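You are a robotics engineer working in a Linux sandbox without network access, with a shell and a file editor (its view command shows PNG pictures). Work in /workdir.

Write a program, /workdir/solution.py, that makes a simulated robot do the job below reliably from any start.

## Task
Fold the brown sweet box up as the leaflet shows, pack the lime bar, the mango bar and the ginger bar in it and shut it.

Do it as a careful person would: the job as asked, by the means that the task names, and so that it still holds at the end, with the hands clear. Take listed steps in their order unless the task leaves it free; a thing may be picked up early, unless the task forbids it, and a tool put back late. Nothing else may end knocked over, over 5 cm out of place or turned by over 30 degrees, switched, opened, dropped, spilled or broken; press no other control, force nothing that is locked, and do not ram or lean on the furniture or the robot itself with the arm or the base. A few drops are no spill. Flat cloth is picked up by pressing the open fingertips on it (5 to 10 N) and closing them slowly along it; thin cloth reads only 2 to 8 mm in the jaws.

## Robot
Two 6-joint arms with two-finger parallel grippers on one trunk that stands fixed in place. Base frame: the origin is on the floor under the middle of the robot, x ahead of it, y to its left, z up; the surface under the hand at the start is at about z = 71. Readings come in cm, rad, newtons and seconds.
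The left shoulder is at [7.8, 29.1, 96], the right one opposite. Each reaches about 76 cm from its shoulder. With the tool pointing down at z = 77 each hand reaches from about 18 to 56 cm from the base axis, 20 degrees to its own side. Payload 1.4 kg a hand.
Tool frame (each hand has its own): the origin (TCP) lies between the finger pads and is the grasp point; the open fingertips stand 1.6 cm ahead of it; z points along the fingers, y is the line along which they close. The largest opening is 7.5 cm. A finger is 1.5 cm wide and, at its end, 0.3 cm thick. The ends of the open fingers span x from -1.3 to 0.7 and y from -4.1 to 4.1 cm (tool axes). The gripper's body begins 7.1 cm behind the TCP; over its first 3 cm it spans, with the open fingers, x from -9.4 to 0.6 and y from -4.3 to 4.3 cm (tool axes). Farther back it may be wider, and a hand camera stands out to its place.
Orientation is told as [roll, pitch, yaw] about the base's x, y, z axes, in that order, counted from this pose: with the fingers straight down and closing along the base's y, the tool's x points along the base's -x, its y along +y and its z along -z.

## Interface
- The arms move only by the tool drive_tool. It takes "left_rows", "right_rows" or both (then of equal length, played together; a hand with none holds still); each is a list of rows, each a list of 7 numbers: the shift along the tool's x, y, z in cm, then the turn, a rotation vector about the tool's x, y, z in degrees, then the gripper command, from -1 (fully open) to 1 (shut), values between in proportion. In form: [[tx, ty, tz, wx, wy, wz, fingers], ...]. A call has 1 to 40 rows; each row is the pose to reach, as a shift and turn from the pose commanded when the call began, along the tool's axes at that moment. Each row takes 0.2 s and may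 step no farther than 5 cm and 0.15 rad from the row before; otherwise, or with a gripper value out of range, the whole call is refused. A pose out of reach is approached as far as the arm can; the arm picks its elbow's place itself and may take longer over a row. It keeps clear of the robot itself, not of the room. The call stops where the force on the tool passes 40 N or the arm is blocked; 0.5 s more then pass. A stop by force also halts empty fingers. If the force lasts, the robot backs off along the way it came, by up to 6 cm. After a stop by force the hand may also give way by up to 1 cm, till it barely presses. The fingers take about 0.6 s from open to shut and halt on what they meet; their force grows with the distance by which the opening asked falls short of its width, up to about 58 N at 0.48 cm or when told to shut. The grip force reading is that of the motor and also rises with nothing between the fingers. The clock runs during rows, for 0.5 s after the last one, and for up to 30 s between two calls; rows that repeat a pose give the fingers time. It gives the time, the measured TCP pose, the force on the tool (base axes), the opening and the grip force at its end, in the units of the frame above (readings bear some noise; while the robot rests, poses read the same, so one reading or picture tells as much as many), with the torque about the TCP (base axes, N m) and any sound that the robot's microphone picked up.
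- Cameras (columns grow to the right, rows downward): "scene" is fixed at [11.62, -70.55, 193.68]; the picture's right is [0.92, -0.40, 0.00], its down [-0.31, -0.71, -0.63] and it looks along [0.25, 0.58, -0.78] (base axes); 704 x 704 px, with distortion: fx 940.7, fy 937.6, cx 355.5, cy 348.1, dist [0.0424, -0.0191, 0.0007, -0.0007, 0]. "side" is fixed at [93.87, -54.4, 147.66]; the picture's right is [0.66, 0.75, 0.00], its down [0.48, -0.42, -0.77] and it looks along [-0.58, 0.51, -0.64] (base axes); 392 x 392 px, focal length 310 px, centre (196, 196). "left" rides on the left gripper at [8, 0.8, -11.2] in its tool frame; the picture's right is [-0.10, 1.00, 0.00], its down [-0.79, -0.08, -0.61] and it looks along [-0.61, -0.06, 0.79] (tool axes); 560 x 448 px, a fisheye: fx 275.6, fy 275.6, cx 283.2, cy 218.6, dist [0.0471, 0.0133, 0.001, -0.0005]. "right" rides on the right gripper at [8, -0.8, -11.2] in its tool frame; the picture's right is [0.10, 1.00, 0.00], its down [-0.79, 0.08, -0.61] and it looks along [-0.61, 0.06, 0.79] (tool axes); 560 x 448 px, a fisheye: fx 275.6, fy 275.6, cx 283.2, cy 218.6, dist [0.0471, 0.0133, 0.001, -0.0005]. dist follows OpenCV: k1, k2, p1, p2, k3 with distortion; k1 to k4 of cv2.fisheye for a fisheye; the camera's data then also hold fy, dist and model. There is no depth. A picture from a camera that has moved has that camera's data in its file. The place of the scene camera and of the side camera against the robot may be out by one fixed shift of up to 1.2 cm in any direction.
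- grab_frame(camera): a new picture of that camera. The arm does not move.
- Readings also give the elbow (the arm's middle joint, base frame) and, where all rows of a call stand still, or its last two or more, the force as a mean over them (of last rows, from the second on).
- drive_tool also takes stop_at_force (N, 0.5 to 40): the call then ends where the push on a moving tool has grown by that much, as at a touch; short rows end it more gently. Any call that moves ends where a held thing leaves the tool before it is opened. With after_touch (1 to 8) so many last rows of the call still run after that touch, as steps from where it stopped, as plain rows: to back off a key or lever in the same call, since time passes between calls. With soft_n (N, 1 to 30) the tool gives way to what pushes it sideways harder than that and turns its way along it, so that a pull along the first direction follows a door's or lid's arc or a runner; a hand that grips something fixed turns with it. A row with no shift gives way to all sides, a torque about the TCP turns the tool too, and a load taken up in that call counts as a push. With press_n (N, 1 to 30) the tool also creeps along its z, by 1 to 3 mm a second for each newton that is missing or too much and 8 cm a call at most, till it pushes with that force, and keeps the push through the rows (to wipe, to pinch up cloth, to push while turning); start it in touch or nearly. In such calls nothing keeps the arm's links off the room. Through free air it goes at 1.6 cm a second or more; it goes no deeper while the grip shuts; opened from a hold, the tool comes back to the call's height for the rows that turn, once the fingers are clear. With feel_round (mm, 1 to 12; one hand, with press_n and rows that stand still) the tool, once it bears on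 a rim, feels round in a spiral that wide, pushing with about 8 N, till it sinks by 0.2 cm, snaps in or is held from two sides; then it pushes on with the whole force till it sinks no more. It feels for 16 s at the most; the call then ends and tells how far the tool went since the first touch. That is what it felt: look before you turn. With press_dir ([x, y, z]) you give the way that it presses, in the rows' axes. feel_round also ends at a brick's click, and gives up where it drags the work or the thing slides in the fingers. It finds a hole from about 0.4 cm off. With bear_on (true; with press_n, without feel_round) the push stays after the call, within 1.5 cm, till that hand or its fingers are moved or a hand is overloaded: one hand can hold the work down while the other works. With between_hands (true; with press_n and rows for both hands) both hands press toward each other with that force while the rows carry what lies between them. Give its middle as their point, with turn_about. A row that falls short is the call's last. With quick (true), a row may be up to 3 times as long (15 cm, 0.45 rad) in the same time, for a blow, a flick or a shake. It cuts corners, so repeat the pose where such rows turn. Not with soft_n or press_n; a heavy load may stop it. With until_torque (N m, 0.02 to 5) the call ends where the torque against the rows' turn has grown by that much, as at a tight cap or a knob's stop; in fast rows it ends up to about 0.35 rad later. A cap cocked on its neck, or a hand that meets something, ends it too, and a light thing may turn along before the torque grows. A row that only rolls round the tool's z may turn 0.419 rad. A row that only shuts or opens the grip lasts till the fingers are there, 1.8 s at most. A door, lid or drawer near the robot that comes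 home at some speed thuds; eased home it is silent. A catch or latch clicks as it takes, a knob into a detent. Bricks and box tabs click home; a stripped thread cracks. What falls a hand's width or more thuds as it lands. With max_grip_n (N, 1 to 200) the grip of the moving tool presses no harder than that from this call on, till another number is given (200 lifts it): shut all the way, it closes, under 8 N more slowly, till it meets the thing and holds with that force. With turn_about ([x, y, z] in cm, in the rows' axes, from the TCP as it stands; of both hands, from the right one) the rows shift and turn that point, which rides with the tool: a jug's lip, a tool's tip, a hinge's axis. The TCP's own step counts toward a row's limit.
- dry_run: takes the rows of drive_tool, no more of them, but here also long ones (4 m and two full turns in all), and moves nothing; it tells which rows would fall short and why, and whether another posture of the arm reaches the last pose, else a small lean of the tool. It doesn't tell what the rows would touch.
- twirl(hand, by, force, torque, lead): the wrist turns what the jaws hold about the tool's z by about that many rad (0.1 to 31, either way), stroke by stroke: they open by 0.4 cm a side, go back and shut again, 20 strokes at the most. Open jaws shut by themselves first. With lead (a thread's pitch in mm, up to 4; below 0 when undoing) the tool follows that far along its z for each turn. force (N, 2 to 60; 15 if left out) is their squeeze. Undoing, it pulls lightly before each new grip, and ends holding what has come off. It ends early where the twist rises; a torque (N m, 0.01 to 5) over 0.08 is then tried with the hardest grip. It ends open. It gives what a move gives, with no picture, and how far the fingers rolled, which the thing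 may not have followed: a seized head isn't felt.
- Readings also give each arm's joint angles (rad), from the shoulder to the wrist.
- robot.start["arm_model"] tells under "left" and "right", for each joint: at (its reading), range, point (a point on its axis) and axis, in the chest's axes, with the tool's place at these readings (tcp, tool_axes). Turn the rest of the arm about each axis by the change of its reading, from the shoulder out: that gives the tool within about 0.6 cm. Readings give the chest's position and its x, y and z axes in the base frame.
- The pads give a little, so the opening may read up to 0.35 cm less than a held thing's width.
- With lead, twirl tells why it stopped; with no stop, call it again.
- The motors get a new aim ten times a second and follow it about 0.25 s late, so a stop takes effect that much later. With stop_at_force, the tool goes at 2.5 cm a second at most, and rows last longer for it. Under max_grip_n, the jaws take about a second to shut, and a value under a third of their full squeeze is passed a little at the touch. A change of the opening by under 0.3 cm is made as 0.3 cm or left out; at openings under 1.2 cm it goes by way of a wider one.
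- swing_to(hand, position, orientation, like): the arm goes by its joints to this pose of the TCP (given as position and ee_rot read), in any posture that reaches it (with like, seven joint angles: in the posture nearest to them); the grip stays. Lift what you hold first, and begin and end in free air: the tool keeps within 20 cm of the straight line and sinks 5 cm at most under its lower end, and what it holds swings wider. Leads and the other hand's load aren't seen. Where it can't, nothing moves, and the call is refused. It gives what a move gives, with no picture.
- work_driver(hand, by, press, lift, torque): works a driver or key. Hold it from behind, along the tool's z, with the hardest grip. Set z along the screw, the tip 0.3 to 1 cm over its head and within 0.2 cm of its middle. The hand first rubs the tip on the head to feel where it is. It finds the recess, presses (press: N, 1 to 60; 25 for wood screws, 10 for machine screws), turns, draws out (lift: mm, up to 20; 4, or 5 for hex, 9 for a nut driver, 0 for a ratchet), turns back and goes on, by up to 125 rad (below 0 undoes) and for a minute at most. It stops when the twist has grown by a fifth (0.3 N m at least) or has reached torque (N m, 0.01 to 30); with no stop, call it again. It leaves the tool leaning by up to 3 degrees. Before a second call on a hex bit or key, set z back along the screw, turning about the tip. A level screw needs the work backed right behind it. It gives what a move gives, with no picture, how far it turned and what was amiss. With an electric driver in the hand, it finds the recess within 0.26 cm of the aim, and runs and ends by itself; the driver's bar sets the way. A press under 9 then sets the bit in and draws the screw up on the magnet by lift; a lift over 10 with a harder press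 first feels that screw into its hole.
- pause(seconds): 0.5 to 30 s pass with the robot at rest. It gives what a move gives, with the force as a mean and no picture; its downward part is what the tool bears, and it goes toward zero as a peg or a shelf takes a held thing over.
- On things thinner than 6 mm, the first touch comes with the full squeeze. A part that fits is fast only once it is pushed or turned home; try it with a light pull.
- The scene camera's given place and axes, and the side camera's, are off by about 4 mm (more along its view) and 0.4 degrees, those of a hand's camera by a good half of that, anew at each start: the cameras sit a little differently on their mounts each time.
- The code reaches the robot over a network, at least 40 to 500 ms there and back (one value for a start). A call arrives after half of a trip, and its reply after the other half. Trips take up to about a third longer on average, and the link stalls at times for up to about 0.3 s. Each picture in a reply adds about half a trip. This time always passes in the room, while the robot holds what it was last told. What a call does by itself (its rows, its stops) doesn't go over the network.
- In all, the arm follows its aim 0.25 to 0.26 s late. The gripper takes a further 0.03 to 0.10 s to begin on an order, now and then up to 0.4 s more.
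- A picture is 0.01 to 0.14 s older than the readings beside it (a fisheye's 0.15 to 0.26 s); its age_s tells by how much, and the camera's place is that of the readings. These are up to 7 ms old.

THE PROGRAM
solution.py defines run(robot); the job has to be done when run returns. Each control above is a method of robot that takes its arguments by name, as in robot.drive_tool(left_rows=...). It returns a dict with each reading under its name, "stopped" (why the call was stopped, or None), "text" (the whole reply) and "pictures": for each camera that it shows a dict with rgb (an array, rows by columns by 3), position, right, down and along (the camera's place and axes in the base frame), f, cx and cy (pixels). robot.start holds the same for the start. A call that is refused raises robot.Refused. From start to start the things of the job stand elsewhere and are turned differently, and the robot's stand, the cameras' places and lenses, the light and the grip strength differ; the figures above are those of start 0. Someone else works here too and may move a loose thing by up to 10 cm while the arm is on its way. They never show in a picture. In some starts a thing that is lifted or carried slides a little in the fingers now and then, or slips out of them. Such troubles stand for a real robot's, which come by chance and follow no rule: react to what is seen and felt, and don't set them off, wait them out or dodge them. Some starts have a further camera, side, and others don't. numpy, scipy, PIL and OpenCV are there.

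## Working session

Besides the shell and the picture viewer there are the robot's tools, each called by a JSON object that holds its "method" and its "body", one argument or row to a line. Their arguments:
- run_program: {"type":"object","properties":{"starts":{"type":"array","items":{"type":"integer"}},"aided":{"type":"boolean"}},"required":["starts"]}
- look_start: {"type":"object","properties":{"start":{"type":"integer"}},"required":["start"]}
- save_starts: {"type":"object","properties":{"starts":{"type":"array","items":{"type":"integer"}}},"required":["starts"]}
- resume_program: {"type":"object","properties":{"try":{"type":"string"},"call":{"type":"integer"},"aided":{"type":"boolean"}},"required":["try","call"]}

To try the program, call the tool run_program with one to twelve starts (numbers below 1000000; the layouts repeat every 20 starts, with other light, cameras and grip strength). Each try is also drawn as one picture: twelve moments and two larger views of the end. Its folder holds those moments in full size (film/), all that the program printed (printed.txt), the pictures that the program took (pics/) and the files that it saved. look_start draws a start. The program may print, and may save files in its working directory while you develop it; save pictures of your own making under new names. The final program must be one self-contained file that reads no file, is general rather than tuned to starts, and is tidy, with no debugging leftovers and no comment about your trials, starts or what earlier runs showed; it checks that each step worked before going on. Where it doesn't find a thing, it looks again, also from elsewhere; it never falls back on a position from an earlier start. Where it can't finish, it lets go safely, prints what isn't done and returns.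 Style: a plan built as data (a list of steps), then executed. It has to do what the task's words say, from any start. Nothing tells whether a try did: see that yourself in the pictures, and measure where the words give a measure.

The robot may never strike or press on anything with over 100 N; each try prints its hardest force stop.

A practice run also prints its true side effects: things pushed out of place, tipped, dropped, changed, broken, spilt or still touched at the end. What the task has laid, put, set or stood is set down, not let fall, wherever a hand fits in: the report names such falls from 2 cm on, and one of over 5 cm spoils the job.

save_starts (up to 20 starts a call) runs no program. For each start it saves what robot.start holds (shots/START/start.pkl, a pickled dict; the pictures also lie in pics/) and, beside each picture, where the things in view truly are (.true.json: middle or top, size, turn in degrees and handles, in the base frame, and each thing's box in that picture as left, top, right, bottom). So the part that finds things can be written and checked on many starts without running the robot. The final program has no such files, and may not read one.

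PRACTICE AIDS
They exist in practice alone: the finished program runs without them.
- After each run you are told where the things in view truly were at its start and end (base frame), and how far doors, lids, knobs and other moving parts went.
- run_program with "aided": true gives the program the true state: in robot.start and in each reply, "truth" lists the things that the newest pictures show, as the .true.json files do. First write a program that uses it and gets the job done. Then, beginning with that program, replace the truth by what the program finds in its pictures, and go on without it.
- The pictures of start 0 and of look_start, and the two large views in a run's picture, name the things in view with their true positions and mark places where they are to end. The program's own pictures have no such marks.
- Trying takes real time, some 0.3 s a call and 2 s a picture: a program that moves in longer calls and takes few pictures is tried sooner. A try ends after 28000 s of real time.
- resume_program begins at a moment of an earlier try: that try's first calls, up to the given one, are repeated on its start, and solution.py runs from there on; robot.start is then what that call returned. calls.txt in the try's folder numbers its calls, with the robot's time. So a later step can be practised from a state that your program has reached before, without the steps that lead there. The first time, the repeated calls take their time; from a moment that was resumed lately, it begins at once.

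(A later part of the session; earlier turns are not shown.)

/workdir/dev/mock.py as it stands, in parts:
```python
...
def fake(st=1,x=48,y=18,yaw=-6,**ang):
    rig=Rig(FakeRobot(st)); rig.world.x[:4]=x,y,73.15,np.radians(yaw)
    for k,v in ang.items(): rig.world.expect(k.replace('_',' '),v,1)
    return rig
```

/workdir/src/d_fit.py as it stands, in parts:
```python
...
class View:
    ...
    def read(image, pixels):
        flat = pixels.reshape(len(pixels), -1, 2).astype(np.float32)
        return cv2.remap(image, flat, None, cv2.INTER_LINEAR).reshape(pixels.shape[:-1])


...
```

```bash
cd /workdir && cat src/a_geo.py src/b_arm.py src/c_box.py
```

```text
"""Folds a mailer box from its flat blank, packs three bars and shuts it.

Lengths are in cm, forces in N, and angles in degrees unless they are joint angles.
"""
import cv2
import numpy as np
from scipy.spatial.transform import Rotation

HANDS = ('left', 'right')
EX, EY, EZ = np.eye(3)
DOWN = np.diag([-1.0, 1.0, -1.0])


class Failed(Exception):
    """A step cannot be finished."""


# ---------------------------------------------------------------- geometry

def unit(v):
    v = np.asarray(v, float)
    return v / (np.linalg.norm(v, axis=-1, keepdims=True) + 1e-12)


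def cross(a, b):
    a, b = np.asarray(a, float), np.asarray(b, float)
    return a[..., [1, 2, 0]] * b[..., [2, 0, 1]] - a[..., [2, 0, 1]] * b[..., [1, 2, 0]]


def exp_rot(v):
    angle = np.sqrt(v[0] ** 2 + v[1] ** 2 + v[2] ** 2) + 1e-12
    x, y, z = v[0] / angle, v[1] / angle, v[2] / angle
    k = np.array([[0, -z, y], [z, 0, -x], [-y, x, 0]])
    return np.eye(3) + np.sin(angle) * k + (1 - np.cos(angle)) * k @ k


def log_rot(R):
    return Rotation.from_matrix(R).as_rotvec()


def turn(axis, degrees):
    return exp_rot(np.asarray(axis, float) * np.radians(degrees))


def sin(degrees):
    return np.sin(np.radians(degrees))


def cos(degrees):
    return np.cos(np.radians(degrees))


def heading(v):
    return np.degrees(np.arctan2(v[1], v[0]))


def wrap(degrees):
    return (degrees + 180) % 360 - 180


def frame(z, y):
    """Tool axes with the fingers along z, closing along y."""
    z = unit(z)
    y = unit(np.asarray(y, float) - z * (np.asarray(y, float) @ z))
    return np.column_stack([cross(y, z), y, z])


def leaning(azimuth, tilt, roll):
    """Tool axes with the fingers tilted from straight down toward an azimuth, then rolled."""
    return turn(EZ, azimuth) @ turn(EY, -tilt) @ DOWN @ turn(EZ, roll)


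# ---------------------------------------------------------------- the arms

TIP = 1.6
OPEN = 7.5
JOINTS = [0, 1, 3, 4, 5, 6]
WRIST_STOP = 1.44
MOST_BEND = 9.8, 0.31
STIFFNESS = np.array([80, 80, 80, 10, 10, 10.0])
FRICTION = np.radians([0.08, 0.42, 0.3, 0.2, 0.11, 0.11])
SAG = np.radians([0, 0, 0.2, -0.05, 0, 0])
HAND_POINTS = np.array([(x, y, z) for x, z in ((0, 0), (-9.4, -8.7), (1, -8.7)) for y in (-4.3, 4.3)] + [(9.5, 0, -12.5)])
HAND_BALLS = np.array([(-0.5, 0, -1.5, 1.5), (-2.5, 0, -5.5, 3.2), (-1.5, 0, -10.5, 4.5), (-7, 0, -10.5, 4.5),
                       (4, 0, -12.5, 2), (8, 0, -12.7, 2.2), (-4.45, 0, -14.5, 3.8), (-4.45, 0, -18.2, 3.8)])
LINK_MASSES = np.array([1.47, 0.98, 0.47, 0.4, 0.7])


class Way:
    """A pose of the fingertips, with the opening and the force that they shall exert at a point."""

    def __init__(self, tip, R, gap, force=(0, 0, 0), at=None, straight=True):
        self.tip, self.R, self.gap = np.asarray(tip, float), R, gap
        self.force, self.straight = np.asarray(force, float), straight
        self.at = self.tip if at is None else np.asarray(at, float)

    def moved(self, shift=(0, 0, 0), gap=None, force=None):
        return Way(self.tip + shift, self.R, self.gap if gap is None else gap,
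                   self.force if force is None else force, self.at + shift)

    def wrench(self):
        return np.r_[self.force, cross(self.at - self.tip, self.force)]


class Arm:
    """Kinematics of one arm. Its errors: 6 joint offsets, 6 of the camera's mount, 4 joints' flex, 3 of its foot."""

    SPREAD = np.r_[0.015, 0.02, 0.02, 0.04, 0.04, 0.04, [0.2] * 3, [0.003] * 3, 0.0007, 0.0007, 0.003, 0.003, 1, 1, 0.5]

    def __init__(self, start, name):
        model, chest = start['arm_model'][name], np.array(start['chest axes']).T
        self.name = name
        self.zero, self.range = np.array(model['at'])[JOINTS], np.array(model['range'])[JOINTS]
        self.points = np.array(model['point'])[JOINTS] @ chest.T + start['chest position']
        self.axes = unit(np.array(model['axis'])[JOINTS] @ chest.T)
        tcp, self.R0 = self.pose_in(start)
        self.tip0 = tcp + TIP * self.R0[:, 2]
        camera = start['pictures'][name]
        u, _, v = np.linalg.svd(np.column_stack([camera['right'], camera['down'], camera['along']]))
        self.mount = self.R0.T @ u @ v, self.R0.T @ (camera['position'] - self.tip0)
        self.errors = np.r_[np.zeros(12), 0.001, 0.001, 0.008, 0.008, np.zeros(3)]
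        self.load = np.zeros(6)
        self.read(start)
        self.command, self.aim, self.gap = self.q.copy(), self.q.copy(), OPEN
        self.drag, self.adrift = np.zeros(6), False

    def pose_in(self, reply):
        R = Rotation.from_euler('xyz', reply[self.name + '_ee_rot']).as_matrix() @ DOWN
        return np.array(reply[self.name + '_position'], float), R

    def read(self, reply):
        if self.name + '_position' in reply:
            tcp, R = self.pose_in(reply)
            self.q = self.solve(tcp + TIP * R[:, 2], R, np.array(reply[self.name + '_joint angles'])[JOINTS], 1)[0]
            self.opening = reply[self.name + '_finger_gap']

    def chain(self, q):
        """The fingertips' place, the tool's axes, and a point and the axis of each joint."""
        R, t, points, axes = np.eye(3), np.zeros(3), [], []
        for point, axis, angle in zip(self.points, self.axes, q - self.zero):
            points.append(R @ point + t)
            axes.append(R @ axis)
            Q = exp_rot(axis * angle)
            R, t = R @ Q, t + R @ (point - Q @ point)
        return R @ self.tip0 + t, R @ self.R0, np.array(points), np.array(axes)

    def jacobian(self, q):
        tip, _, points, axes = self.chain(q)
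        return np.vstack([cross(axes, tip - points).T, axes.T])

    def solve(self, tip, R, q, slack=0.0):
        """Joint angles for a pose, near the given ones, and by how much they miss it."""
        for _ in range(40):
            here, axes_here, points, axes = self.chain(q)
            miss = np.r_[tip - here, 20 * log_rot(R @ axes_here.T)]
            if np.abs(miss).max() < 0.003:
                break
            J = np.vstack([cross(axes, here - points).T, 20 * axes.T])
            step = np.linalg.solve(J.T @ J + 0.3 * np.eye(6), J.T @ miss)
            step *= min(1, 0.4 / (np.abs(step).max() + 1e-9))
            q = np.clip(q + step, self.range[:, 0] - slack, self.range[:, 1] + slack)
        return q, np.linalg.norm(miss)

    def weight(self, q):
        """The torques of the links' weight."""
        tip, R, points, axes = self.chain(q)
        middles = np.vstack([(points[1:5] + points[2:]) / 2, points[5] + 0.27 * (tip - points[5]) - 1.5 * R[:, 0]])
        moments = cross(middles[None] - points[:, None], -0.0981 * EZ) * LINK_MASSES[:, None]
        carried = np.arange(1, 6)[None] >= np.arange(6)[:, None]
        return ((moments * carried[..., None]).sum(1) * axes).sum(1)

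    def offset(self, q, load, errors=None):
        """What the joints truly stand beyond their readings."""
        errors = self.errors if errors is None else errors
        return errors[:6] + np.r_[0, errors[12:16], 0] * (self.weight(q) - load)

    def pose(self, errors=None):
        """Where the fingertips truly are, and the tool's true axes."""
        errors = self.errors if errors is None else errors
        tip, R = self.chain(self.q + self.offset(self.q, self.load, errors))[:2]
        return tip + errors[16:], R

    def aimed(self):
        """The true joint angles that the arm was last sent to, and their pose."""
        true = self.aim + self.offset(self.aim, self.load)
        tip, R = self.chain(true)[:2]
        return true, tip + self.errors[16:], R

    def camera(self, errors):
        tip, R = self.pose(errors)
        return R @ exp_rot(errors[9:12]) @ self.mount[0], tip + R @ (self.mount[1] + errors[6:9])

    def plan(self, way, seed):
        """For a way: the true joint angles, the readings to expect, the torques to exert, and the miss."""
        true, miss = self.solve(way.tip - self.errors[16:], way.R, seed, 0.15)
        J = self.jacobian(true)
        load = 0.01 * J.T @ way.wrench()
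        bent = J @ (load / STIFFNESS)
        load /= max(1, np.linalg.norm(bent[:3]) / MOST_BEND[0], np.linalg.norm(bent[3:]) / MOST_BEND[1])
        return true, true - self.offset(true, load), load, miss

    def balls(self, q):
        """The middles and radii of balls that fill the hand, the wrist and the forearm."""
        tip, R, points, _ = self.chain(q)
        hand = HAND_BALLS[:, :3] @ R.T + tip
        forearm = points[3] + np.linspace(0, 1, 6)[:, None] * (points[2] - points[3])
        middles = np.vstack([hand, points[4] + 0.5 * (points[4] - hand[-1]), forearm])
        return middles + self.errors[16:], np.r_[HAND_BALLS[:, 3], [4] * 7]

    def margin(self, ways, other=None):
        """How far the joints stay from their stops, and the arm from the other's balls; below 0 where they do not."""
        least = np.inf
        q = self.seed(ways[0].tip)
        for way in ways:
            q, aim, load, miss = self.plan(way, q)
            command = aim + load / STIFFNESS
            room = np.minimum(np.minimum(aim, command) - self.range[:, 0], self.range[:, 1] - np.maximum(aim, command))
            middles, radii = self.balls(q)
            least = min(least, room.min() - miss, WRIST_STOP - q[3], (min(aim[2], command[2]) - 0.35) / 2,
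                        (middles[:10, 0] - radii[:10]).min() / 40 - 0.35)
            if other is not None:
                apart = np.linalg.norm(middles[:, None] - other[0], axis=2) - radii[:, None] - other[1]
                least = min(least, (apart.min() - 1.5) / 25)
            if least < -0.1:
                break
        return least

    def seed(self, tip):
        """Joint angles with the tool straight down and the arm heading for a point."""
        swing = np.radians(heading(tip - self.points[0])) * self.axes[0, 2]
        return np.array([swing, 0.5, 1.45, 1.2, np.pi / 2, 0])


# ---------------------------------------------------------------- the blank
# Box frame: the origin is the middle of the base, in the middle of the card; y runs toward the lid.

HALF_CARD = 0.15


def mirrored(points):
    return [(-x, y) for x, y in points[::-1]]


def symmetric(half):
    return half + mirrored(half)


def make_panels():
    """Name: (parent, point on the crease, way out from the crease, outline), all as they lie flat."""
    panels = {'base': (None, (0, 0), (1, 0), symmetric([(8.15, -7.15), (8.15, 7.15)]))}
    for side, sign in (('left', -1), ('right', 1)):
        def outline(points):
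            return points if sign > 0 else mirrored(points)
        panels[side + ' side'] = ('base', (sign * 8.15, 0), (sign, 0),
                                  outline([(8.15, -6.85), (12.88, -6.85), (12.88, 6.85), (8.15, 6.85)]))
        panels[side + ' front ear'] = (side + ' side', (sign * 10.55, -6.85), (0, -1), outline(
            [(8.42, -6.85), (8.42, -13.0), (11.8, -13.0), (12.7, -11.0), (12.7, -6.85)]))
        panels[side + ' back ear'] = (side + ' side', (sign * 10.55, 6.85), (0, 1), outline(
            [(12.7, 6.85), (12.7, 10.3), (11.8, 12.2), (8.42, 12.2), (8.42, 6.85)]))
    panels['front wall'] = ('base', (0, -7.15), (0, -1), symmetric([(8.25, -11.85), (8.25, -7.15)]))
    panels['wall top'] = ('front wall', (0, -11.85), (0, -1), symmetric([(7.9, -12.55), (7.9, -11.85)]))
    panels['inner wall'] = ('wall top', (0, -12.55), (0, -1), symmetric(
        [(2.7, -17.2), (2.9, -17.55), (6.0, -17.55), (6.2, -17.2), (7.6, -17.2), (7.87, -12.55)]))
    panels['back wall'] = ('base', (0, 7.15), (0, 1), symmetric([(8.15, 7.15), (8.15, 11.85)]))
    panels['lid'] = ('back wall', (0, 11.85), (0, 1), symmetric([(7.72, 11.85), (7.72, 25.17)]))
    panels['lid flap'] = ('lid', (0, 25.17), (0, 1), symmetric([(7.2, 25.17), (6.1, 29.1)]))
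    wing = [(7.7, 12.5), (8.7, 12.75), (9.7, 13.6), (10.7, 14.9), (11.65, 16.7), (11.65, 23.0), (7.7, 24.5)]
    panels['left lid wing'] = ('lid', (-7.7, 18.55), (-1, 0), mirrored(wing))
    panels['right lid wing'] = ('lid', (7.7, 18.55), (1, 0), wing)
    return panels


class Blank:
    """The panels of the box, their creases and points along their edges."""

    GRID = 0.05
    SLOTS = [[(2.55, -6.85), (2.55, -6.4), (6.3, -6.4), (6.3, -6.85)]]

    def __init__(self):
        panels = make_panels()
        self.names = list(panels)
        self.index = {name: i for i, name in enumerate(self.names)}
        self.parent = [self.index.get(p[0]) for p in panels.values()]
        self.pivot = np.array([(*p[1], 0) for p in panels.values()], float)
        self.out = np.array([(*p[2], 0) for p in panels.values()], float)
        self.axis = cross(self.out, EZ)
        self.outline = [np.array([(*v, 0) for v in p[3]], float) for p in panels.values()]
        self.below = np.eye(len(panels), dtype=bool)
        for i in range(1, len(panels)):
            self.below[:, i] |= self.below[:, self.parent[i]]
        self.map = np.full((1000, 600), -1, np.int8)
        for i, outline in enumerate(self.outline):
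            mask = np.zeros(self.map.shape, np.uint8)
            cv2.fillPoly(mask, [np.round(self.cell(outline)).astype(np.int32)], 1)
            self.map[mask > 0] = i
        self.sample_edges()

    def cell(self, flat):
        return (flat[..., :2] + (15, 19)) / self.GRID

    def panel_at(self, flat):
        c = np.clip(np.round(self.cell(flat)), 0, (599, 999)).astype(int)
        return self.map[c[..., 1], c[..., 0]]

    def sample_edges(self):
        rows = []
        loops = list(enumerate(self.outline))
        loops += [(0, np.array([(*v, 0) for v in s])) for s in self.SLOTS + [mirrored(s) for s in self.SLOTS]]
        edge = 0
        for i, loop in loops:
            for a, b in zip(loop, np.roll(loop, -1, 0)):
                length = np.linalg.norm(b - a)
                edge += 1
                if length < 0.9:
                    continue
                count = max(1, int((length - 0.4) / 0.5))
                normal = cross(unit(b - a), EZ)
                for s in 0.2 + (np.arange(count) + 0.5) / count * (length - 0.4):
                    p = a + s * (b - a) / length
                    beyond = self.panel_at(p + 0.12 * normal)
                    crease = i > 0 and beyond == self.parent[i]
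                    if crease or beyond in (-1, i) or self.parent[beyond] != i:
                        rows.append((*p, *normal, i, edge, crease))
        rows = np.array(rows, float)
        self.points, self.normals = rows[:, :3], rows[:, 3:6]
        self.owner, self.edge, self.crease = rows[:, 6].astype(int), rows[:, 7].astype(int), rows[:, 8] > 0

    def fold(self, R0, t0, angles):
        """Rotation and shift of each panel, from where it lies in the flat blank."""
        R, t = [R0], [t0]
        for i in range(1, len(self.names)):
            Q, j = turn(self.axis[i], angles[i]), self.parent[i]
            R.append(R[j] @ Q)
            t.append(t[j] + R[j] @ (self.pivot[i] - Q @ self.pivot[i]))
        return np.array(R), np.array(t)

    def depth(self, R, t, points, skip):
        """How far ahead of each point the ray from the origin to it first meets a panel."""
        eyes = -np.einsum('kji,kj->ki', R, t)[:, None]
        local = (points[None] - t[:, None]) @ R
        across = eyes[..., 2] - local[..., 2]
        s = (eyes[..., 2] / np.where(np.abs(across) < 1e-6, 1e-6, across)).clip(-1, 9)
        number = np.arange(len(R))[:, None]
        hit = (self.panel_at(eyes + s[..., None] * (local - eyes)) == number) & (s > 0) & (number != skip)
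        return np.where(hit, (1 - s) * np.linalg.norm(points, axis=1), -np.inf).max(0)


BLANK = Blank()
```

```bash
cd /workdir && cat src/e_world.py src/f_rig.py
```

```text
# ---------------------------------------------------------------- what is known of the box and the arms

class World:
    """A Kalman filter over the box's place (x, y, z, yaw), its creases and the errors of both arms."""

    CREASES = slice(4, 18)
    ERRORS = {'left': slice(18, 37), 'right': slice(37, 56)}

    def __init__(self, arms):
        self.arms = arms
        self.x = np.r_[46, 14, 72.5, 0, np.zeros(14), arms['left'].errors, arms['right'].errors]
        self.P = np.diag(np.r_[10, 10, 1, 0.5, [0.004] * 14, Arm.SPREAD, Arm.SPREAD] ** 2)
        self.placed = False

    @property
    def origin(self):
        return self.x[:3]

    @property
    def yaw(self):
        return np.degrees(self.x[3])

    @property
    def axes(self):
        return turn(EZ, self.yaw)

    def at(self, x, y, z):
        return self.origin + self.axes @ (x, y, z)

    def local(self, point):
        return (point - self.origin) @ self.axes

    def angle(self, panel):
        return np.degrees(self.x[3 + BLANK.index[panel]])

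    def doubt(self, panel):
        k = 3 + BLANK.index[panel]
        return np.degrees(np.sqrt(self.P[k, k]))

    def panels(self, changed=()):
        angles = np.r_[0, np.degrees(self.x[self.CREASES])]
        for panel, angle in dict(changed).items():
            angles[BLANK.index[panel]] = angle
        return BLANK.fold(self.axes, self.origin, angles)

    def spot(self, panel, out, along=0.0, changed=()):
        """A point in a panel, counted from the middle of its crease, with the way out there and the inner normal."""
        i = BLANK.index[panel]
        R, t = (part[i] for part in self.panels(changed))
        return R @ (BLANK.pivot[i] + out * BLANK.out[i] + along * BLANK.axis[i]) + t, R @ BLANK.out[i], R[:, 2]

    def top(self):
        """The height of the box's highest corner."""
        return max((outline @ R.T + t)[:, 2].max() for outline, R, t in zip(BLANK.outline, *self.panels()))

    def reset(self, k, value, spread):
        self.x[k] = value
        self.P[k, :] = self.P[:, k] = 0
        self.P[k, k] = spread ** 2

    def expect(self, panel, angle, spread):
        self.reset(3 + BLANK.index[panel], np.radians(angle), np.radians(spread))

    def stir(self, shift=0.3, yaw=1.5, creases=1.5):
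        """Allows for what a touch may have done to the box."""
        folded = np.abs(self.x[self.CREASES]) > 0.1
        spread = np.r_[shift, shift, 0.01, np.radians(yaw), np.radians(np.where(folded, creases, 0.1))]
        self.P[:18, :18] += np.diag(spread ** 2)

    def seen_from(self, hand, x):
        """The box's axes, origin and creases in the axes of a hand's camera."""
        R, t = self.arms[hand].camera(x[self.ERRORS[hand]])
        return R.T @ exp_rot(EZ * x[3]), R.T @ (x[:3] - t), np.r_[0, np.degrees(x[self.CREASES])]

    @staticmethod
    def between(a, b):
        return np.r_[(b[1] - a[1]) @ a[0], log_rot(a[0].T @ b[0]), np.radians(b[2] - a[2])[1:]]

    def linear(self, hand, x):
        """What a camera should see, how that depends on the state, and what no state explains."""
        seen, H = self.seen_from(hand, x), np.zeros((20, len(x)))
        H[6:, self.CREASES] = np.eye(14)
        for k in np.r_[0:4, self.ERRORS[hand]]:
            H[:, k] = self.between(seen, self.seen_from(hand, x + 1e-5 * (np.arange(len(x)) == k))) / 1e-5
        tips = (np.array([0, 0, 14.0]) - seen[1]) @ seen[0]
        lever = np.eye(20)
        lever[:3, 3:6] = cross(tips, np.eye(3)).T
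        noise = lever @ np.diag(np.r_[[0.06] * 3, [0.003] * 3, [0.008] * 14] ** 2) @ lever.T
        return seen, H, noise

    def fit(self, hand, view):
        """Finds the box in a view, near where it should be or else far round there."""
        seen, H, noise = self.linear(hand, self.x)
        best = Fit(view, *seen, H @ self.P @ H.T + 4 * noise).solve() if self.placed else None
        if best is not None and best.share > 0.72:
            return best, False
        P = self.P.copy()
        P[:4, :] = P[:, :4] = 0
        P[:4, :4] = np.diag(np.array([0.8, 0.8, 1.0 if not self.placed else 0.15, 0.05]) ** 2)
        spread = H @ P @ H.T + 9 * noise
        guess = Fit(view, *seen, spread)
        fits = [Fit(view, *guess.state(np.r_[x, np.zeros(14)]), spread).solve() for x in guess.places()]
        found = max(fits, key=lambda fit: fit.merit)
        return (found, True) if best is None or found.merit > best.merit + 4 else (best, False)

    def update(self, hand, picture):
        """Learns from a picture. Tells whether the box was seen in it."""
        fit, moved = self.fit(hand, View(picture))
        if fit.share < 0.62 or fit.seen < (50 if moved else 25):
            return False
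        if moved:
            for k, spread in ((0, 10), (1, 10), (3, 0.5)):
                self.reset(k, self.x[k], spread)
        x, prior = self.x.copy(), np.linalg.inv(self.P)
        for _ in range(4 if moved else 2):
            seen, H, noise = self.linear(hand, x)
            information = np.linalg.solve(np.eye(20) + fit.information @ noise, fit.information)
            P = np.linalg.inv(prior + H.T @ information @ H)
            x = x + P @ (H.T @ information @ self.between(seen, fit.state()) + prior @ (self.x - x))
        self.x, self.P, self.placed = x, (P + P.T) / 2, True
        for name, arm in self.arms.items():
            arm.errors = x[self.ERRORS[name]].copy()
        return True


# ---------------------------------------------------------------- moving and looking

class Rig:
    """Moves the hands in true coordinates and keeps the filter up to date."""

    def __init__(self, robot):
        self.robot = robot
        self.arms = {hand: Arm(robot.start, hand) for hand in HANDS}
        self.world = World(self.arms)
        self.heard = ''

    def take(self, reply):
        for arm in self.arms.values():
            arm.read(reply)
        return reply

    def wait(self, seconds):
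        self.take(self.robot.pause(seconds=seconds))

    def picture(self, hand):
        return self.take(self.robot.grab_frame(camera=hand))['pictures'][hand]

    def here(self, hand):
        arm = self.arms[hand]
        return Way(*arm.aimed()[1:], arm.gap)

    def track(self, arm, ways, speed, spin):
        """The joint commands, openings, expected readings and loads, row by row."""
        true, tip, R = arm.aimed()
        last, rows = (arm.aim + arm.load / STIFFNESS, arm.gap, arm.aim, arm.load), []
        for way in ways:
            count = int(np.linalg.norm(way.tip - tip) / 3) + 1 if way.straight else 1
            spun, gap, load = log_rot(way.R @ R.T), last[1], last[3]
            for s in np.arange(1, count + 1) / count:
                part = Way(tip + s * (way.tip - tip), exp_rot(s * spun) @ R, 0, way.force)
                part.at = part.tip + way.at - way.tip
                true, aim, wanted, miss = arm.plan(part, true if way.straight else arm.seed(way.tip))
                if miss > 0.5:
                    raise Failed(f'the {arm.name} hand cannot reach {np.round(part.tip)}')
                wanted = load + s * (wanted - load)
                goal = (aim + wanted / STIFFNESS, gap + s * (way.gap - gap), aim, wanted)
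                rows += self.between(arm, last, goal, speed, spin)
                last = goal
            tip, R = way.tip, way.R
        aim = arm.aim
        for k, row in enumerate(rows):
            arm.drag, aim = np.clip(arm.drag + (row[2] - aim) / np.radians(0.3), -1, 1), row[2]
            rows[k] = (row[0] + arm.drag * FRICTION - SAG, *row[1:])
        return rows

    @staticmethod
    def between(arm, a, b, speed, spin):
        poses = [arm.chain(a[0] + s * (b[0] - a[0]))[:2] for s in np.linspace(0, 1, 7)]
        steps = [max(np.linalg.norm(p[0] - o[0]) / speed, np.linalg.norm(log_rot(p[1] @ o[1].T)) / spin)
                 for o, p in zip(poses, poses[1:])]
        count = int(6 * max(steps)) + 1
        return [tuple(u + (v - u) * s for u, v in zip(a, b)) for s in np.arange(1, count + 1) / count]

    def move(self, hand, ways, speed=3.0, spin=0.11, rest=1, **options):
        """Takes a hand along the ways. Tells whether it got through them."""
        arm = self.arms[hand]
        rows = self.track(arm, ways, speed, spin)
        rows += rows[-1:] * rest
        for first in range(0, len(rows), 40):
            tip0, R0 = arm.chain(arm.command)[:2]
            sent = []
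            for command, gap, _, _ in rows[first:first + 40]:
                tip, R = arm.chain(command)[:2]
                shift = (tip - TIP * R[:, 2] - tip0 + TIP * R0[:, 2]) @ R0
                grip = np.clip(1 - 2 * gap / OPEN, -1, 1)
                sent.append([float(v) for v in (*shift, *np.degrees(log_rot(R0.T @ R)), grip)])
            reply = self.take(self.robot.drive_tool(**{hand + '_rows': sent}, **options))
            self.heard += reply['text']
            arm.command, arm.gap, arm.aim, arm.load = rows[first:first + 40][-1]
            if reply['stopped'] or any('out of reach' in key for key in reply):
                arm.command, arm.aim, arm.load, arm.adrift = arm.q.copy(), arm.q.copy(), np.zeros(6), True
                return False
        return True

    def travel(self, hand, way):
        """Takes a hand to a pose over the top of the box."""
        arm, here = self.arms[hand], self.here(hand)
        clear = max(self.world.top(), self.world.origin[2] + 2.6) + 1.5
        near = np.linalg.norm((way.tip - here.tip)[:2]) < 2 and np.linalg.norm(log_rot(way.R @ here.R.T)) < 0.2
        if near and not arm.adrift:
            self.move(hand, [way])
            return
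        for height in clear + np.arange(0, 13, 3):
            up, over = (w.moved(EZ * max(0, height - w.tip[2]), force=(0, 0, 0)) for w in (here, way))
            a, b = arm.plan(up, arm.aimed()[0])[0], arm.plan(over, arm.seed(over.tip))[0]
            poses = [arm.chain(a + s * (b - a))[:2] for s in np.linspace(0, 1, 12)]
            if min((HAND_POINTS @ R.T + tip)[:, 2].min() for tip, R in poses) + arm.errors[18] > clear - 1.2:
                break
        over.straight = False
        self.move(hand, [up, over, way], rest=1 + 2 * arm.adrift)
        for _ in range(3):
            if not arm.adrift and np.abs(arm.q - arm.aim).max() < 0.04:
                break
            arm.command, arm.aim, arm.adrift = arm.command + arm.q - arm.aim, arm.q.copy(), False
            self.move(hand, [way])

    def park(self, hand):
        """Takes a hand out of the other's way."""
        arm = self.arms[hand]
        azimuth = 25 * np.sign(arm.points[0, 1])
        tip = np.r_[arm.points[0, :2] + 24 * np.array([cos(azimuth), sin(azimuth)]), 96]
        self.travel(hand, Way(tip, leaning(azimuth, 0, 0), OPEN))

    def choose(self, hand, options, what):
        """The best of several (ways to check, bonus, result) that the arm can reach."""
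        arm, other = self.arms[hand], self.arms['left' if hand == 'right' else 'right']
        balls, now = other.balls(other.aimed()[0]), self.here(hand).R
        best = (-np.inf, None)
        for ways, bonus, result in options:
            bonus -= 0.02 * np.linalg.norm(log_rot(ways[0].R @ now.T))
            if 0.15 + bonus > best[0]:
                room = arm.margin(ways, balls)
                if room > 0.02 and min(room, 0.15) + bonus > best[0]:
                    best = (min(room, 0.15) + bonus, result)
        if best[1] is None:
            raise Failed(f'the {hand} hand cannot reach {what}')
        return best[1]

    def insist(self, hand, way, direction, most):
        """Pushes harder along a direction till the fingertips have got to their place. Gives the way with that push."""
        arm = self.arms[hand]
        for _ in range(3):
            short = (way.tip - arm.pose()[0]) @ direction
            J = direction @ arm.jacobian(arm.q)[:3]
            push = np.clip(way.force @ direction + short / (0.01 * J @ (J / STIFFNESS)), 0, most)
            if short < 0.12 or push < way.force @ direction + 0.2:
                break
            way = way.moved(force=way.force + (push - way.force @ direction) * direction)
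            self.move(hand, [way], speed=0.5)
        return way

    def lift_off(self, hand, height=5.0):
        """Takes the push off a hand where it has got to, so that it drags nothing along, and draws it back."""
        here = Way(*self.arms[hand].pose(), self.arms[hand].gap)
        self.move(hand, [here.moved(0.3 * EZ)], speed=1.5, rest=0)
        self.move(hand, [here.moved(0.3 * EZ - height * here.R[:, 2])], speed=2.0)

    def look(self, hand):
        return self.world.update(hand, self.picture(hand))

    def survey(self, hand):
        """Looks for the box from above, from one place after another."""
        arm = self.arms[hand]
        for x, y, height, roll in ((0, 3, 17, 0), (-4, -6, 20, 35), (-4, 10, 20, -35), (-8, 2, 24, 0)):
            middle = self.world.origin + (x, y, 0)
            azimuth = heading(middle - arm.points[0])
            reach = min(np.linalg.norm((middle - arm.points[0])[:2]) - 6, 44)
            tip = np.r_[arm.points[0, :2] + reach * np.array([cos(azimuth), sin(azimuth)]), middle[2] + height]
            tip[2] = max(tip[2], self.world.top() + 3)
            self.travel(hand, Way(tip, leaning(azimuth, 0, roll), OPEN))
            if self.look(hand):
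                return
        raise Failed('the box is not to be seen')

    def approach(self, hand, plan):
        """Goes to the first way of a plan and looks, till the plan stays the same. Gives its ways."""
        for _ in range(5):
            first = plan()[0]
            self.travel(hand, first)
            if not self.look(hand):
                self.survey(hand)
                continue
            ways = plan()
            if np.linalg.norm(ways[0].tip - first.tip) < 2 and np.linalg.norm(log_rot(ways[0].R @ first.R.T)) < 0.15:
                return ways
        raise Failed('the box does not stay where it is seen')
```

```bash
cd /workdir && cat dev/x2.py dev/mk.py dev/harness.py dev/lg.py dev/pics.py dev/mock.py && python3 dev/lg.py 036 153 162 && cat runs/036*/out.txt | head -50
```

```text
def find(rig):
    rig.world.update('left',rig.robot.start['pictures']['left']); rig.survey('left')
STEPS=[('find',find),
 ('drag',drag_blank),
 ('side',fold_flap,'left side',79,141),
 ('slide',slide_box),
 ('far',fold_flap,'right side',79,141),
 ('parkl',lambda r:r.park('left')),
 ('holdf',hold_down,'right',0,-15.5,(20,0),(35,42)),
 ('lfe',fold_ear,'left front ear'),
 ('rfe',fold_ear,'right front ear'),
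 ('lbe',fold_ear,'left back ear'),
 ('rbe',fold_ear,'right back ear'),
]
def main(rig):
    names=[s[0] for s in STEPS]
    for name,f,*a in STEPS[names.index(FROM) if FROM else 0:]:
        snap(rig,name)
        if name==UNTIL: return
        f(rig,*a)
    snap(rig,'end')
#!/usr/bin/env python3
"""mk.py exp.py [RUNprefix:stepname ...] ; env LIMIT UNTIL"""
import sys,glob,pickle,base64,zlib,os,py_compile
os.chdir('/workdir')
s=''.join(open(f).read() for f in sorted(glob.glob('src/*.py')))
states=[]
for a in sys.argv[2:]:
    run,step=a.split(':')
    for f in glob.glob(f'runs/{run}/dev.pkl') or sorted(glob.glob(f'runs/{run}*/dev.pkl')):
        for n,(name,blob,key) in pickle.load(open(f,'rb'))['snaps'].items():
            if name==step: states.append((n,name,key,base64.b64encode(zlib.compress(blob)).decode())); print(f.split('/')[1],n,name)
s+='UNTIL=%r\n'%os.environ.get('UNTIL')
s+=f'STATES={states!r}\n'+open('dev/harness.py').read()+open(sys.argv[1]).read()+'\n'+open('dev/guard.py').read().replace('LIMIT_S',os.environ.get('LIMIT','600'))
open('solution.py','w').write(s); py_compile.compile('solution.py',doraise=True)


# ================= dev harness
import pickle, base64, time, zlib
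np.set_printoptions(precision=2, suppress=True, linewidth=170)
class Proxy:
    def __init__(s, robot, n0):
        s.r, s.n, s.log, s.start, s.Refused, s.truth = robot, n0, [], robot.start, robot.Refused, robot.start.get('truth')
    def __getattr__(s, name):
        f = getattr(s.r, name)
        def call(**k):
            r = f(**k); s.n += 1; s.t = r.get('time_s')
            if r.get('truth'): s.truth = r['truth']
            s.log.append((s.n, name, k, {a: b for a, b in r.items() if a not in ('pictures', 'text')}))
            odd = [f'{a}={str(r[a])[:90]}' for a in r if not a.startswith(('left_', 'right_', 'chest')) and a not in ('stopped', 'text', 'time_s', 'truth', 'pictures', 'taken') and 'allow' not in a and 'stop' not in a]
            if r.get('stopped') or odd: print(f'   #{s.n}', r.get('stopped') or '', *odd)
            return r
        return call
def short(n): return ''.join(w[0] for w in n.split()) if ' ' in n else n
def truth_of(rig): return {t['name'].replace('brown sweet box', '').strip(): t for t in rig.robot.truth or []}
LOOKS = []
_update = World.update
def _upd(self, hand, picture):
    rig = RIG[0]; rob = rig.robot
    LOOKS.append((rob.n, hand, pickle.dumps(self), rob.truth))
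    _fit = World.fit; got = []
    def fit(s, h, v): got.append(_fit(s, h, v)); return got[-1]
    World.fit = fit
    try: ok = _update(self, hand, picture)
    finally: World.fit = _fit
    f, moved = got[-1]; T = truth_of(rig); b = T.get(''); out = []
    for n in BLANK.names[1:]:
        a, t = self.angle(n), T.get(n, {}).get('now')
        if abs(a) > 2 or (t and abs(t) > 2):
            if VERBOSE or self.doubt(n) > 3 or (t is not None and abs(t - a) > 2.5) or abs(a - LAST.get(n, 0)) > 3:
                out.append(f"{short(n)} {a:.0f}" + (f"~{self.doubt(n):.0f}" if self.doubt(n) > 2 else '') + (f"/{t:.0f}" if t is not None else ''))
        LAST[n] = a
    e = '' if not b else f" err({self.x[0]-b['centre'][0]:.1f} {self.x[1]-b['centre'][1]:.1f} {self.x[2]-b['centre'][2]:.1f} {self.yaw-b['yaw']:.0f} t{b.get('tilt')})"
    print(f"  #{rob.n} {hand[0]} {'' if ok else 'NOT SEEN '}{'WIDE ' if moved else ''}{f.share:.2f}/{f.seen:.0f} box {self.x[0]:.1f} {self.x[1]:.1f} {self.yaw:.0f}{e}", *out)
    return ok
World.update = _upd
RIG, LAST, VERBOSE, SNAPS = [None], {}, False, {}
def snap(rig, name):
    r = rig.take(rig.robot.pause(seconds=0.5)); rob = rig.robot; rig.robot = None; rig.heard = ''
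    SNAPS[rob.n] = (name, pickle.dumps(rig.__dict__), [r['time_s'], *r['left_position'], *r['right_position']]); rig.robot = rob
    print(f'== {name} @{rob.n} t={r["time_s"]}')
    finish()
FROM = None
def begin(robot):
    global FROM
    r = robot.start
    if r.get('time_s', 0) > 0.1:
        key = np.array([r['time_s'], *r['left_position'], *r['right_position']])
        n, FROM, k, blob = min(STATES, key=lambda s: np.abs(key - s[2]).sum()); print('resumed', FROM, n, 'mismatch', np.abs(key - k).max().round(2))
        rig = Rig.__new__(Rig); rig.__dict__.update(Loader(io.BytesIO(zlib.decompress(base64.b64decode(blob)))).load()); rig.robot = Proxy(robot, n)
        for a in rig.arms.values(): a.__dict__.setdefault('adrift', False)
    else: rig = Rig(Proxy(robot, 0))
    RIG[0] = rig; return rig
import io, sys, types
class Loader(pickle.Unpickler):
    def find_class(s, m, n): return globals()[n] if n in ('Arm', 'World', 'Way', 'Rig') else super().find_class(m, n)
_m = types.ModuleType('boxdev'); sys.modules['boxdev'] = _m
for _c in (Arm, World, Way, Rig): _c.__module__ = 'boxdev'; setattr(_m, _c.__name__, _c)
def finish():
    pickle.dump(dict(log=RIG[0].robot.log, looks=LOOKS, snaps=SNAPS, moves=MOVES), open('dev.pkl', 'wb'))
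MOVES = []
_move = Rig.move
def _mv(self, hand, ways, *a, **k):
    arm = self.arms[hand]; q0, c0 = arm.q.copy(), arm.command.copy(); r = _move(self, hand, ways, *a, **k)
    MOVES.append(dict(n=self.robot.n, hand=hand, q0=q0, c0=c0, q=arm.q.copy(), c=arm.command.copy(), aim=arm.aim.copy(), load=arm.load.copy(), g=arm.weight(arm.q), ok=r)); return r
Rig.move = _mv
def where(rig, hand, tag=''):
    tip, R = rig.arms[hand].pose(); w = rig.world; a = rig.arms[hand]
    print(f'    {tag} {hand[0]} tip', w.local(tip), 'z', R[:, 2] @ w.axes, 'dq', np.degrees(a.q - a.aim).round(1), 'gap', a.opening)
def run(robot):
    import contextlib, traceback
    with open('out.txt', 'w', buffering=1) as f, contextlib.redirect_stdout(f):
        rig = begin(robot)
        try: main(rig)
        except Exception: traceback.print_exc(limit=-3, file=f)
        finally: finish()
def peek(rig, hand, *panels):
    rig.picture(hand); T = truth_of(rig)
    print(f'    #{rig.robot.n} true', {short(n): t['now'] for n, t in T.items() if abs(t.get('now', 0)) > 1.5 and (not panels or n in panels or abs(t['now'] - rig.world.angle(n)) > 4)})
def tell(rig,hand,panel,tag=''):
    rig.picture(hand); T=truth_of(rig); a=rig.arms[hand]; tip,R=a.pose(); w=rig.world; i=BLANK.index[panel]
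    out=w.axes@BLANK.out[i]; o=w.at(*BLANK.pivot[i]); c=R[:,1]*np.sign(R[:,1]@out)
    inner,outer=tip-c*a.opening/2-o,tip+c*a.opening/2-o
    r=[l for l in rig.robot.log if hand+'_gripper_force' in l[3]][-1][3]
    print(f"   #{rig.robot.n} {np.round(tag,1) if not isinstance(tag,str) else tag} tilt {np.degrees(np.arcsin(c[2])):.1f} in({inner@out:.2f} {inner[2]:.2f}) out({outer@out:.2f} {outer[2]:.2f}) gap {a.opening:.2f} F {r[hand+'_gripper_force']} flap {T.get(panel,{}).get('now')}")
exec(open('/workdir/dev/lib.py').read())
d=load_run(sys.argv[1]); a,b=int(sys.argv[2]),int(sys.argv[3]); h=sys.argv[4] if len(sys.argv)>4 else 'left'
for n,name,k,r in d['log']:
    if a<=n<=b and h+'_position' in r: print(n,name[:5],len(k.get(h+'_rows',[])),'t',r['time_s'],r[h+'_position'],'F',r[h+'_wrist_force'],'T',r[h+'_torque'],r[h+'_finger_gap'],r[h+'_gripper_force'])
"""pics.py RUN n,n,n [crop x0,y0,x1,y1] [cols] [scale] [fit]"""
exec(open('/workdir/dev/lib.py').read())
d=load_run(sys.argv[1] if sys.argv[1]!='-' else None); o=dict(a.split('=') for a in sys.argv[3:]); ims=[]; s=float(o.get('s',1)); c=[int(v) for v in o.get('c','0,0,560,448').split(',')]
for n in map(int,sys.argv[2].split(',')):
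    p=load_pic(d['pic'][n]); L=[l for l in d['looks'] if l[0]==n]
    if L and o.get('fit'):
        w=unp(L[0][2]); f,_=w.fit(L[0][1],View(p)); im=draw(f,s); print(n,round(f.share,2),round(f.seen),f.state()[2].round())
    else: im=cv2.resize(p['rgb'],None,fx=s,fy=s,interpolation=cv2.INTER_CUBIC)
    if p['rgb'].shape[0]!=448: im=cv2.resize(im,(int(560*s),int(448*s)))
    im=im[int(c[1]*s):int(c[3]*s),int(c[0]*s):int(c[2]*s)].copy(); cv2.putText(im,str(n),(4,18),0,0.6,(255,255,0),2); ims.append(im)
sheet(ims,int(o.get('n',min(3,len(ims)))))
# kinematic dry test of planning code (no pictures): returns a rig with the box at a pose
exec(open('/workdir/dev/lib.py').read())
class FakeRobot:
    def __init__(s,st): s.start=load_start(st)
def fake(st=1,x=48,y=18,yaw=-6,**ang):
    rig=Rig(FakeRobot(st)); rig.world.x[:4]=x,y,73.15,np.radians(yaw)
    for k,v in ang.items(): rig.world.expect(k.replace('_',' '),v,1)
    return rig
153 pause 0 t 272.2 [32.05, 20.4, 81.8] F [0.4, 0.6, -0.1] T [0.01, 0.01, -0.02] 3.55 0.0
154 drive 13 t 275.4 [50.34, 17.78, 77.42] F [0.0, 0.1, 0.0] T [0.01, -0.01, 0.03] 7.45 0.1
156 drive 3 t 276.9 [50.41, 17.95, 75.91] F [-1.0, 0.2, 0.6] T [0.02, -0.03, 0.02] 7.45 0.1
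157 drive 14 t 280.3 [50.42, 17.74, 74.75] F [-4.3, 1.7, 23.9] T [-0.35, -0.97, -0.06] 7.4 0.1
158 drive 10 t 282.9 [50.46, 17.74, 74.47] F [5.9, -1.5, 20.5] T [0.07, 0.29, 0.07] 5.6 3.8
160 drive 25 t 288.7 [49.43, 17.86, 74.84] F [4.8, -0.5, 10.2] T [-0.06, 0.05, -0.03] 4.5 0.1
162 pause 0 t 293.4 [49.41, 17.88, 74.83] F [3.2, 0.4, 10.3] T [-0.06, -0.04, -0.05] 4.5 0.2
resumed far 152 mismatch 0.02
== far @153 t=272.2
  #155 l 0.89/93 box 42.1 18.3 -7 err(1.4 -0.1 0.2 -0 t0) ls 81/81
   #159  tilt -3.0 in(-0.95 -0.03) out(4.64 -0.33) gap 5.60 F 3.8 flap 1.4
   #161 26.5 tilt 24.8 in(-0.53 -0.04) out(3.55 1.85) gap 4.50 F 0.1 flap 0.9
  #167 l 0.88/92 box 41.8 18.2 -7 err(1.4 -0.2 0.2 -0 t0)
   #171  tilt -3.2 in(-1.12 -0.03) out(4.57 -0.35) gap 5.70 F 5.4 flap 0.8
   #173 26.6 tilt 24.7 in(-0.72 -0.06) out(3.46 1.86) gap 4.60 F 0.2 flap 0.3
  #179 l 0.89/90 box 41.5 18.3 -8 err(1.4 -0.1 0.2 0 t0)
   #183  tilt -3.5 in(-0.92 -0.00) out(4.67 -0.35) gap 5.60 F 0.6 flap 0.3
   #185 26.5 tilt 24.7 in(-0.62 -0.06) out(3.47 1.82) gap 4.50 F 0.0 flap 1.2
  #191 l 0.89/89 box 41.1 18.3 -8 err(1.5 -0.1 0.2 0 t0)
   #195  tilt -3.3 in(-0.97 -0.04) out(4.62 -0.36) gap 5.60 F 4.5 flap 1.1
   #197 26.5 tilt 24.2 in(-0.82 -0.05) out(3.31 1.81) gap 4.53 F 0.0 flap 1.0
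  #203 l 0.89/88 box 40.5 18.3 -8 err(1.4 -0.2 0.2 -0 t0)
   #207  tilt -3.3 in(-0.93 -0.01) out(4.68 -0.33) gap 5.62 F 0.1 flap 0.9
   #209 26.6 tilt 24.2 in(-0.78 -0.03) out(3.37 1.84) gap 4.55 F 0.0 flap 1.0
  #215 l 0.90/87 box 39.9 18.3 -8 err(1.4 -0.2 0.2 -0 t0)
   #219  tilt -3.2 in(-1.12 -0.02) out(4.57 -0.34) gap 5.70 F 1.3 flap 1.0
   #221 26.6 tilt 24.7 in(-0.61 -0.05) out(3.57 1.87) gap 4.60 F 0.0 flap 0.0
  #227 l 0.89/90 box 39.6 18.3 -8 err(1.4 -0.2 0.2 -0 t0)
   #231  tilt -3.2 in(-1.03 0.00) out(4.61 -0.31) gap 5.65 F 2.0 flap 0.1
   #233 26.5 tilt 24.2 in(-0.85 -0.04) out(3.30 1.82) gap 4.55 F 0.0 flap 0.9
  #239 l 0.91/85 box 38.9 18.4 -9 err(1.5 -0.2 0.2 0 t0) ls 78/81
   #243  tilt -3.2 in(-1.07 -0.02) out(4.54 -0.34) gap 5.62 F 0.9 flap 0.9
   #245 26.6 tilt 24.6 in(-0.68 -0.03) out(3.44 1.86) gap 4.53 F 0.0 flap 0.8
  #251 l 0.93/163 box 38.5 18.4 -9 err(1.5 -0.3 0.2 -0 t0)
  #260 l 0.90/173 box 42.2 18.3 -7 err(1.5 -0.3 0.2 1 t0)
  #262 l 0.86/79 box 42.2 18.4 -8 err(1.5 -0.2 0.2 0 t0)
   #266  tilt -3.2 in(-0.96 -0.02) out(4.65 -0.34) gap 5.62 F 5.4 flap 0.8
   #268 26.5 tilt 24.5 in(-0.65 -0.04) out(3.47 1.84) gap 4.53 F 0.0 flap 1.2
  #274 l 0.91/88 box 41.8 18.5 -8 err(1.5 -0.2 0.2 0 t0)
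   #278  tilt -3.1 in(-1.04 -0.04) out(4.53 -0.35) gap 5.58 F 1.6 flap 1.5
   #280 26.7 tilt 24.3 in(-0.76 -0.06) out(3.34 1.79) gap 4.50 F 0.0 flap 0.0
Traceback (most recent call last):
  File "solution.py", line 1273, in run
    try: main(rig)
         ~~~~^^^^^
  File "solution.py", line 1304, in main
    f(rig,*a)
    ~^^^^^^^^
  File "solution.py", line 1050, in fold_flap
    raise Failed(f'the {panel} does not stay folded')
<run_path>.Failed: the right side does not stay folded
```

View /workdir/start0/pics/000_scene.png

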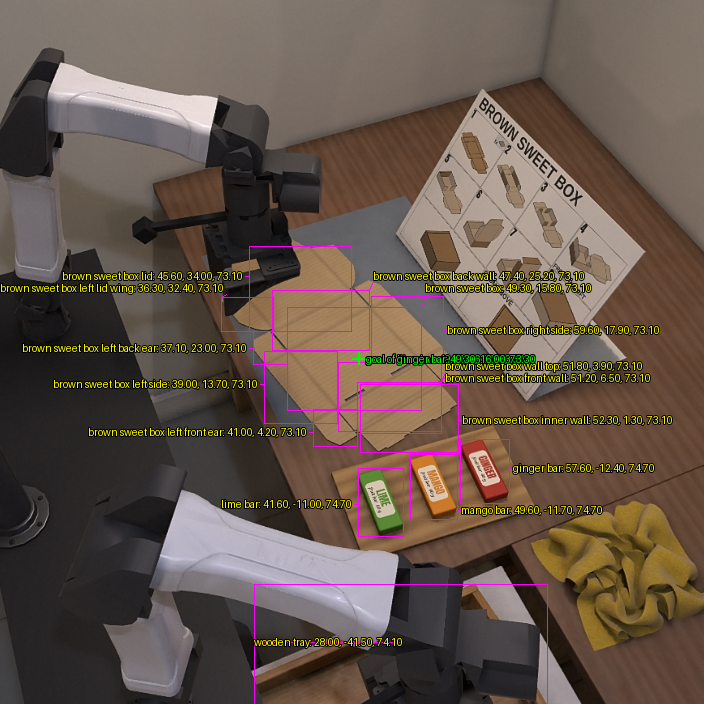

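```bash
cd /workdir
ls runs | tail -12; ls runs/033_start3 2>/dev/null; python3 dev/lg.py 036 252 260; cat dev/lib.py | head -30; python3 - <<'E'
exec(open('/workdir/dev/mock.py').read())
r=fake(); print(np.degrees(r.arms['left'].range).round(), r.arms['left'].points.round(1))
E
```

```text
028_start1
029_start1
030_start1
031_start1
032_start19
033_start16
033_start3
034_start3
035_start1
035_start16
035_start9
036_start16
calls.txt
dev.pkl
film
film.png
out.txt
pics
printed.txt
solution.py
252 drive 4 t 483.6 [34.72, 19.57, 76.04] F [-0.2, 0.4, 0.4] T [0.04, -0.02, -0.02] 0.0 37.2
253 drive 5 t 485.2 [34.78, 19.63, 74.95] F [0.5, 0.4, 8.6] T [0.01, 0.01, 0.02] 0.0 37.1
254 drive 10 t 487.8 [36.87, 19.73, 75.07] F [-1.3, -2.0, 7.6] T [0.02, 0.01, 0.06] 0.0 37.1
255 drive 4 t 489.2 [38.56, 19.69, 74.92] F [-2.5, -1.0, 9.4] T [0.01, 0.05, -0.03] 0.0 37.1
256 drive 3 t 490.4 [39.59, 19.62, 74.89] F [-4.7, -0.4, 9.3] T [-0.05, 0.1, 0.02] 0.0 37.6
257 drive 3 t 491.6 [38.92, 19.79, 74.98] F [-2.5, -0.5, -0.7] T [0.04, -0.03, 0.04] 0.0 37.4
258 drive 5 t 493.2 [39.29, 19.51, 80.28] F [0.7, 0.0, 0.3] T [0.0, 0.0, -0.01] 0.0 36.9
259 drive 3 t 494.4 [39.62, 19.36, 83.42] F [-0.4, -0.4, -0.8] T [0.02, 0.0, -0.03] 0.0 37.1
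import sys,glob,json,pickle,time,os
sys.path.insert(0,'/workdir/dev')
from util import *
for f in sorted(glob.glob('/workdir/src/*.py')): exec(compile(open(f).read(),f,'exec'))
np.set_printoptions(precision=2,suppress=True,linewidth=170)
def draw(fit,s=1.5,text=''):
    e=fit.edges(); im=cv2.resize(fit.view.picture['rgb'],None,fx=s,fy=s,interpolation=cv2.INTER_CUBIC)
    sup,ins=e.support()
    for u,a,b,o in zip(e.pixels,sup,ins,e.outline):
        c=(0,0,255) if not b else ((0,255,0) if o else (0,255,255)) if a>0.4 else ((255,0,0) if o else (255,0,255))
        cv2.circle(im,tuple(int(v) for v in ((u+0.5)*s-0.5)*16),24,c,-1,cv2.LINE_AA,4)
    cv2.putText(im,text,(5,im.shape[0]-10),0,0.55,(255,255,0),1,cv2.LINE_AA); return im
def sheet(ims,n,out='/workdir/v/a.png'):
    ims=list(ims); ims+=[ims[0]*0]*(-len(ims)%n)
    Image.fromarray(np.vstack([np.hstack(ims[k:k+n]) for k in range(0,len(ims),n)])).save(out)
def camR(p):
    u,_,v=np.linalg.svd(np.column_stack([p['right'],p['down'],p['along']])); return u@v
def loose_prior(Rb,tb,sp=1.2,sr=0.06):
    # camera error about a point 14 cm ahead of it
    c=Rb.T@(np.array([0,0,14.])-tb); M=np.eye(6); M[:3,3:]=np.array([cross(c,e) for e in np.eye(3)]).T
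    S=np.eye(20)*np.radians(0.3)**2; S[:6,:6]=M@np.diag([sp**2]*3+[sr**2]*3)@M.T; return S
import io,types
class Loader(pickle.Unpickler):
    def find_class(s,m,n): return globals()[n] if m=='boxdev' else super().find_class(m,n)
def unp(b): return Loader(io.BytesIO(b)).load()
def rundir(run=None): return f'/workdir/runs/{run}' if run and os.path.isdir(f'/workdir/runs/{run}') else sorted(glob.glob(f'/workdir/runs/{run or ""}*'))[-1]
def load_run(run=None):
    r=rundir(run); d=pickle.load(open(r+'/dev.pkl','rb')); g=[n for n,name,k,_ in d['log'] if name=='grab_frame']
    f=[p for p in sorted(glob.glob(r+'/pics/*.png')) if not os.path.basename(p).startswith('000')]
    d['pic']=dict(zip(g,f[-len(g):] if g else [])); d['dir']=r; return d
[[-148.  173.]
 [ -88.  118.]
 [   2.  175.]
 [ -88.   88.]
 [   2.  178.]
 [-118.  118.]] [[  6.   30.   91.9]
 [  7.9  29.3  96. ]
 [ 16.6  25.9 120.7]
 [ 40.1  17.  118.3]
 [ 43.8  15.6 110.9]
 [ 40.2  16.9 107.4]]
```

```bash
cd /workdir && python3 -c "
from PIL import Image
im=Image.open('runs/033_start3/film.png'); print(im.size)
w,h=im.size
im.crop((0,int(h*0.52),w,h)).resize((int(w*0.75),int(h*0.48*0.75))).save('v/a.png')"; tail -5 runs/033_start3/printed.txt | cut -c1-600
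```

```text
(1280, 1000)
real s 559 cpu 26
```

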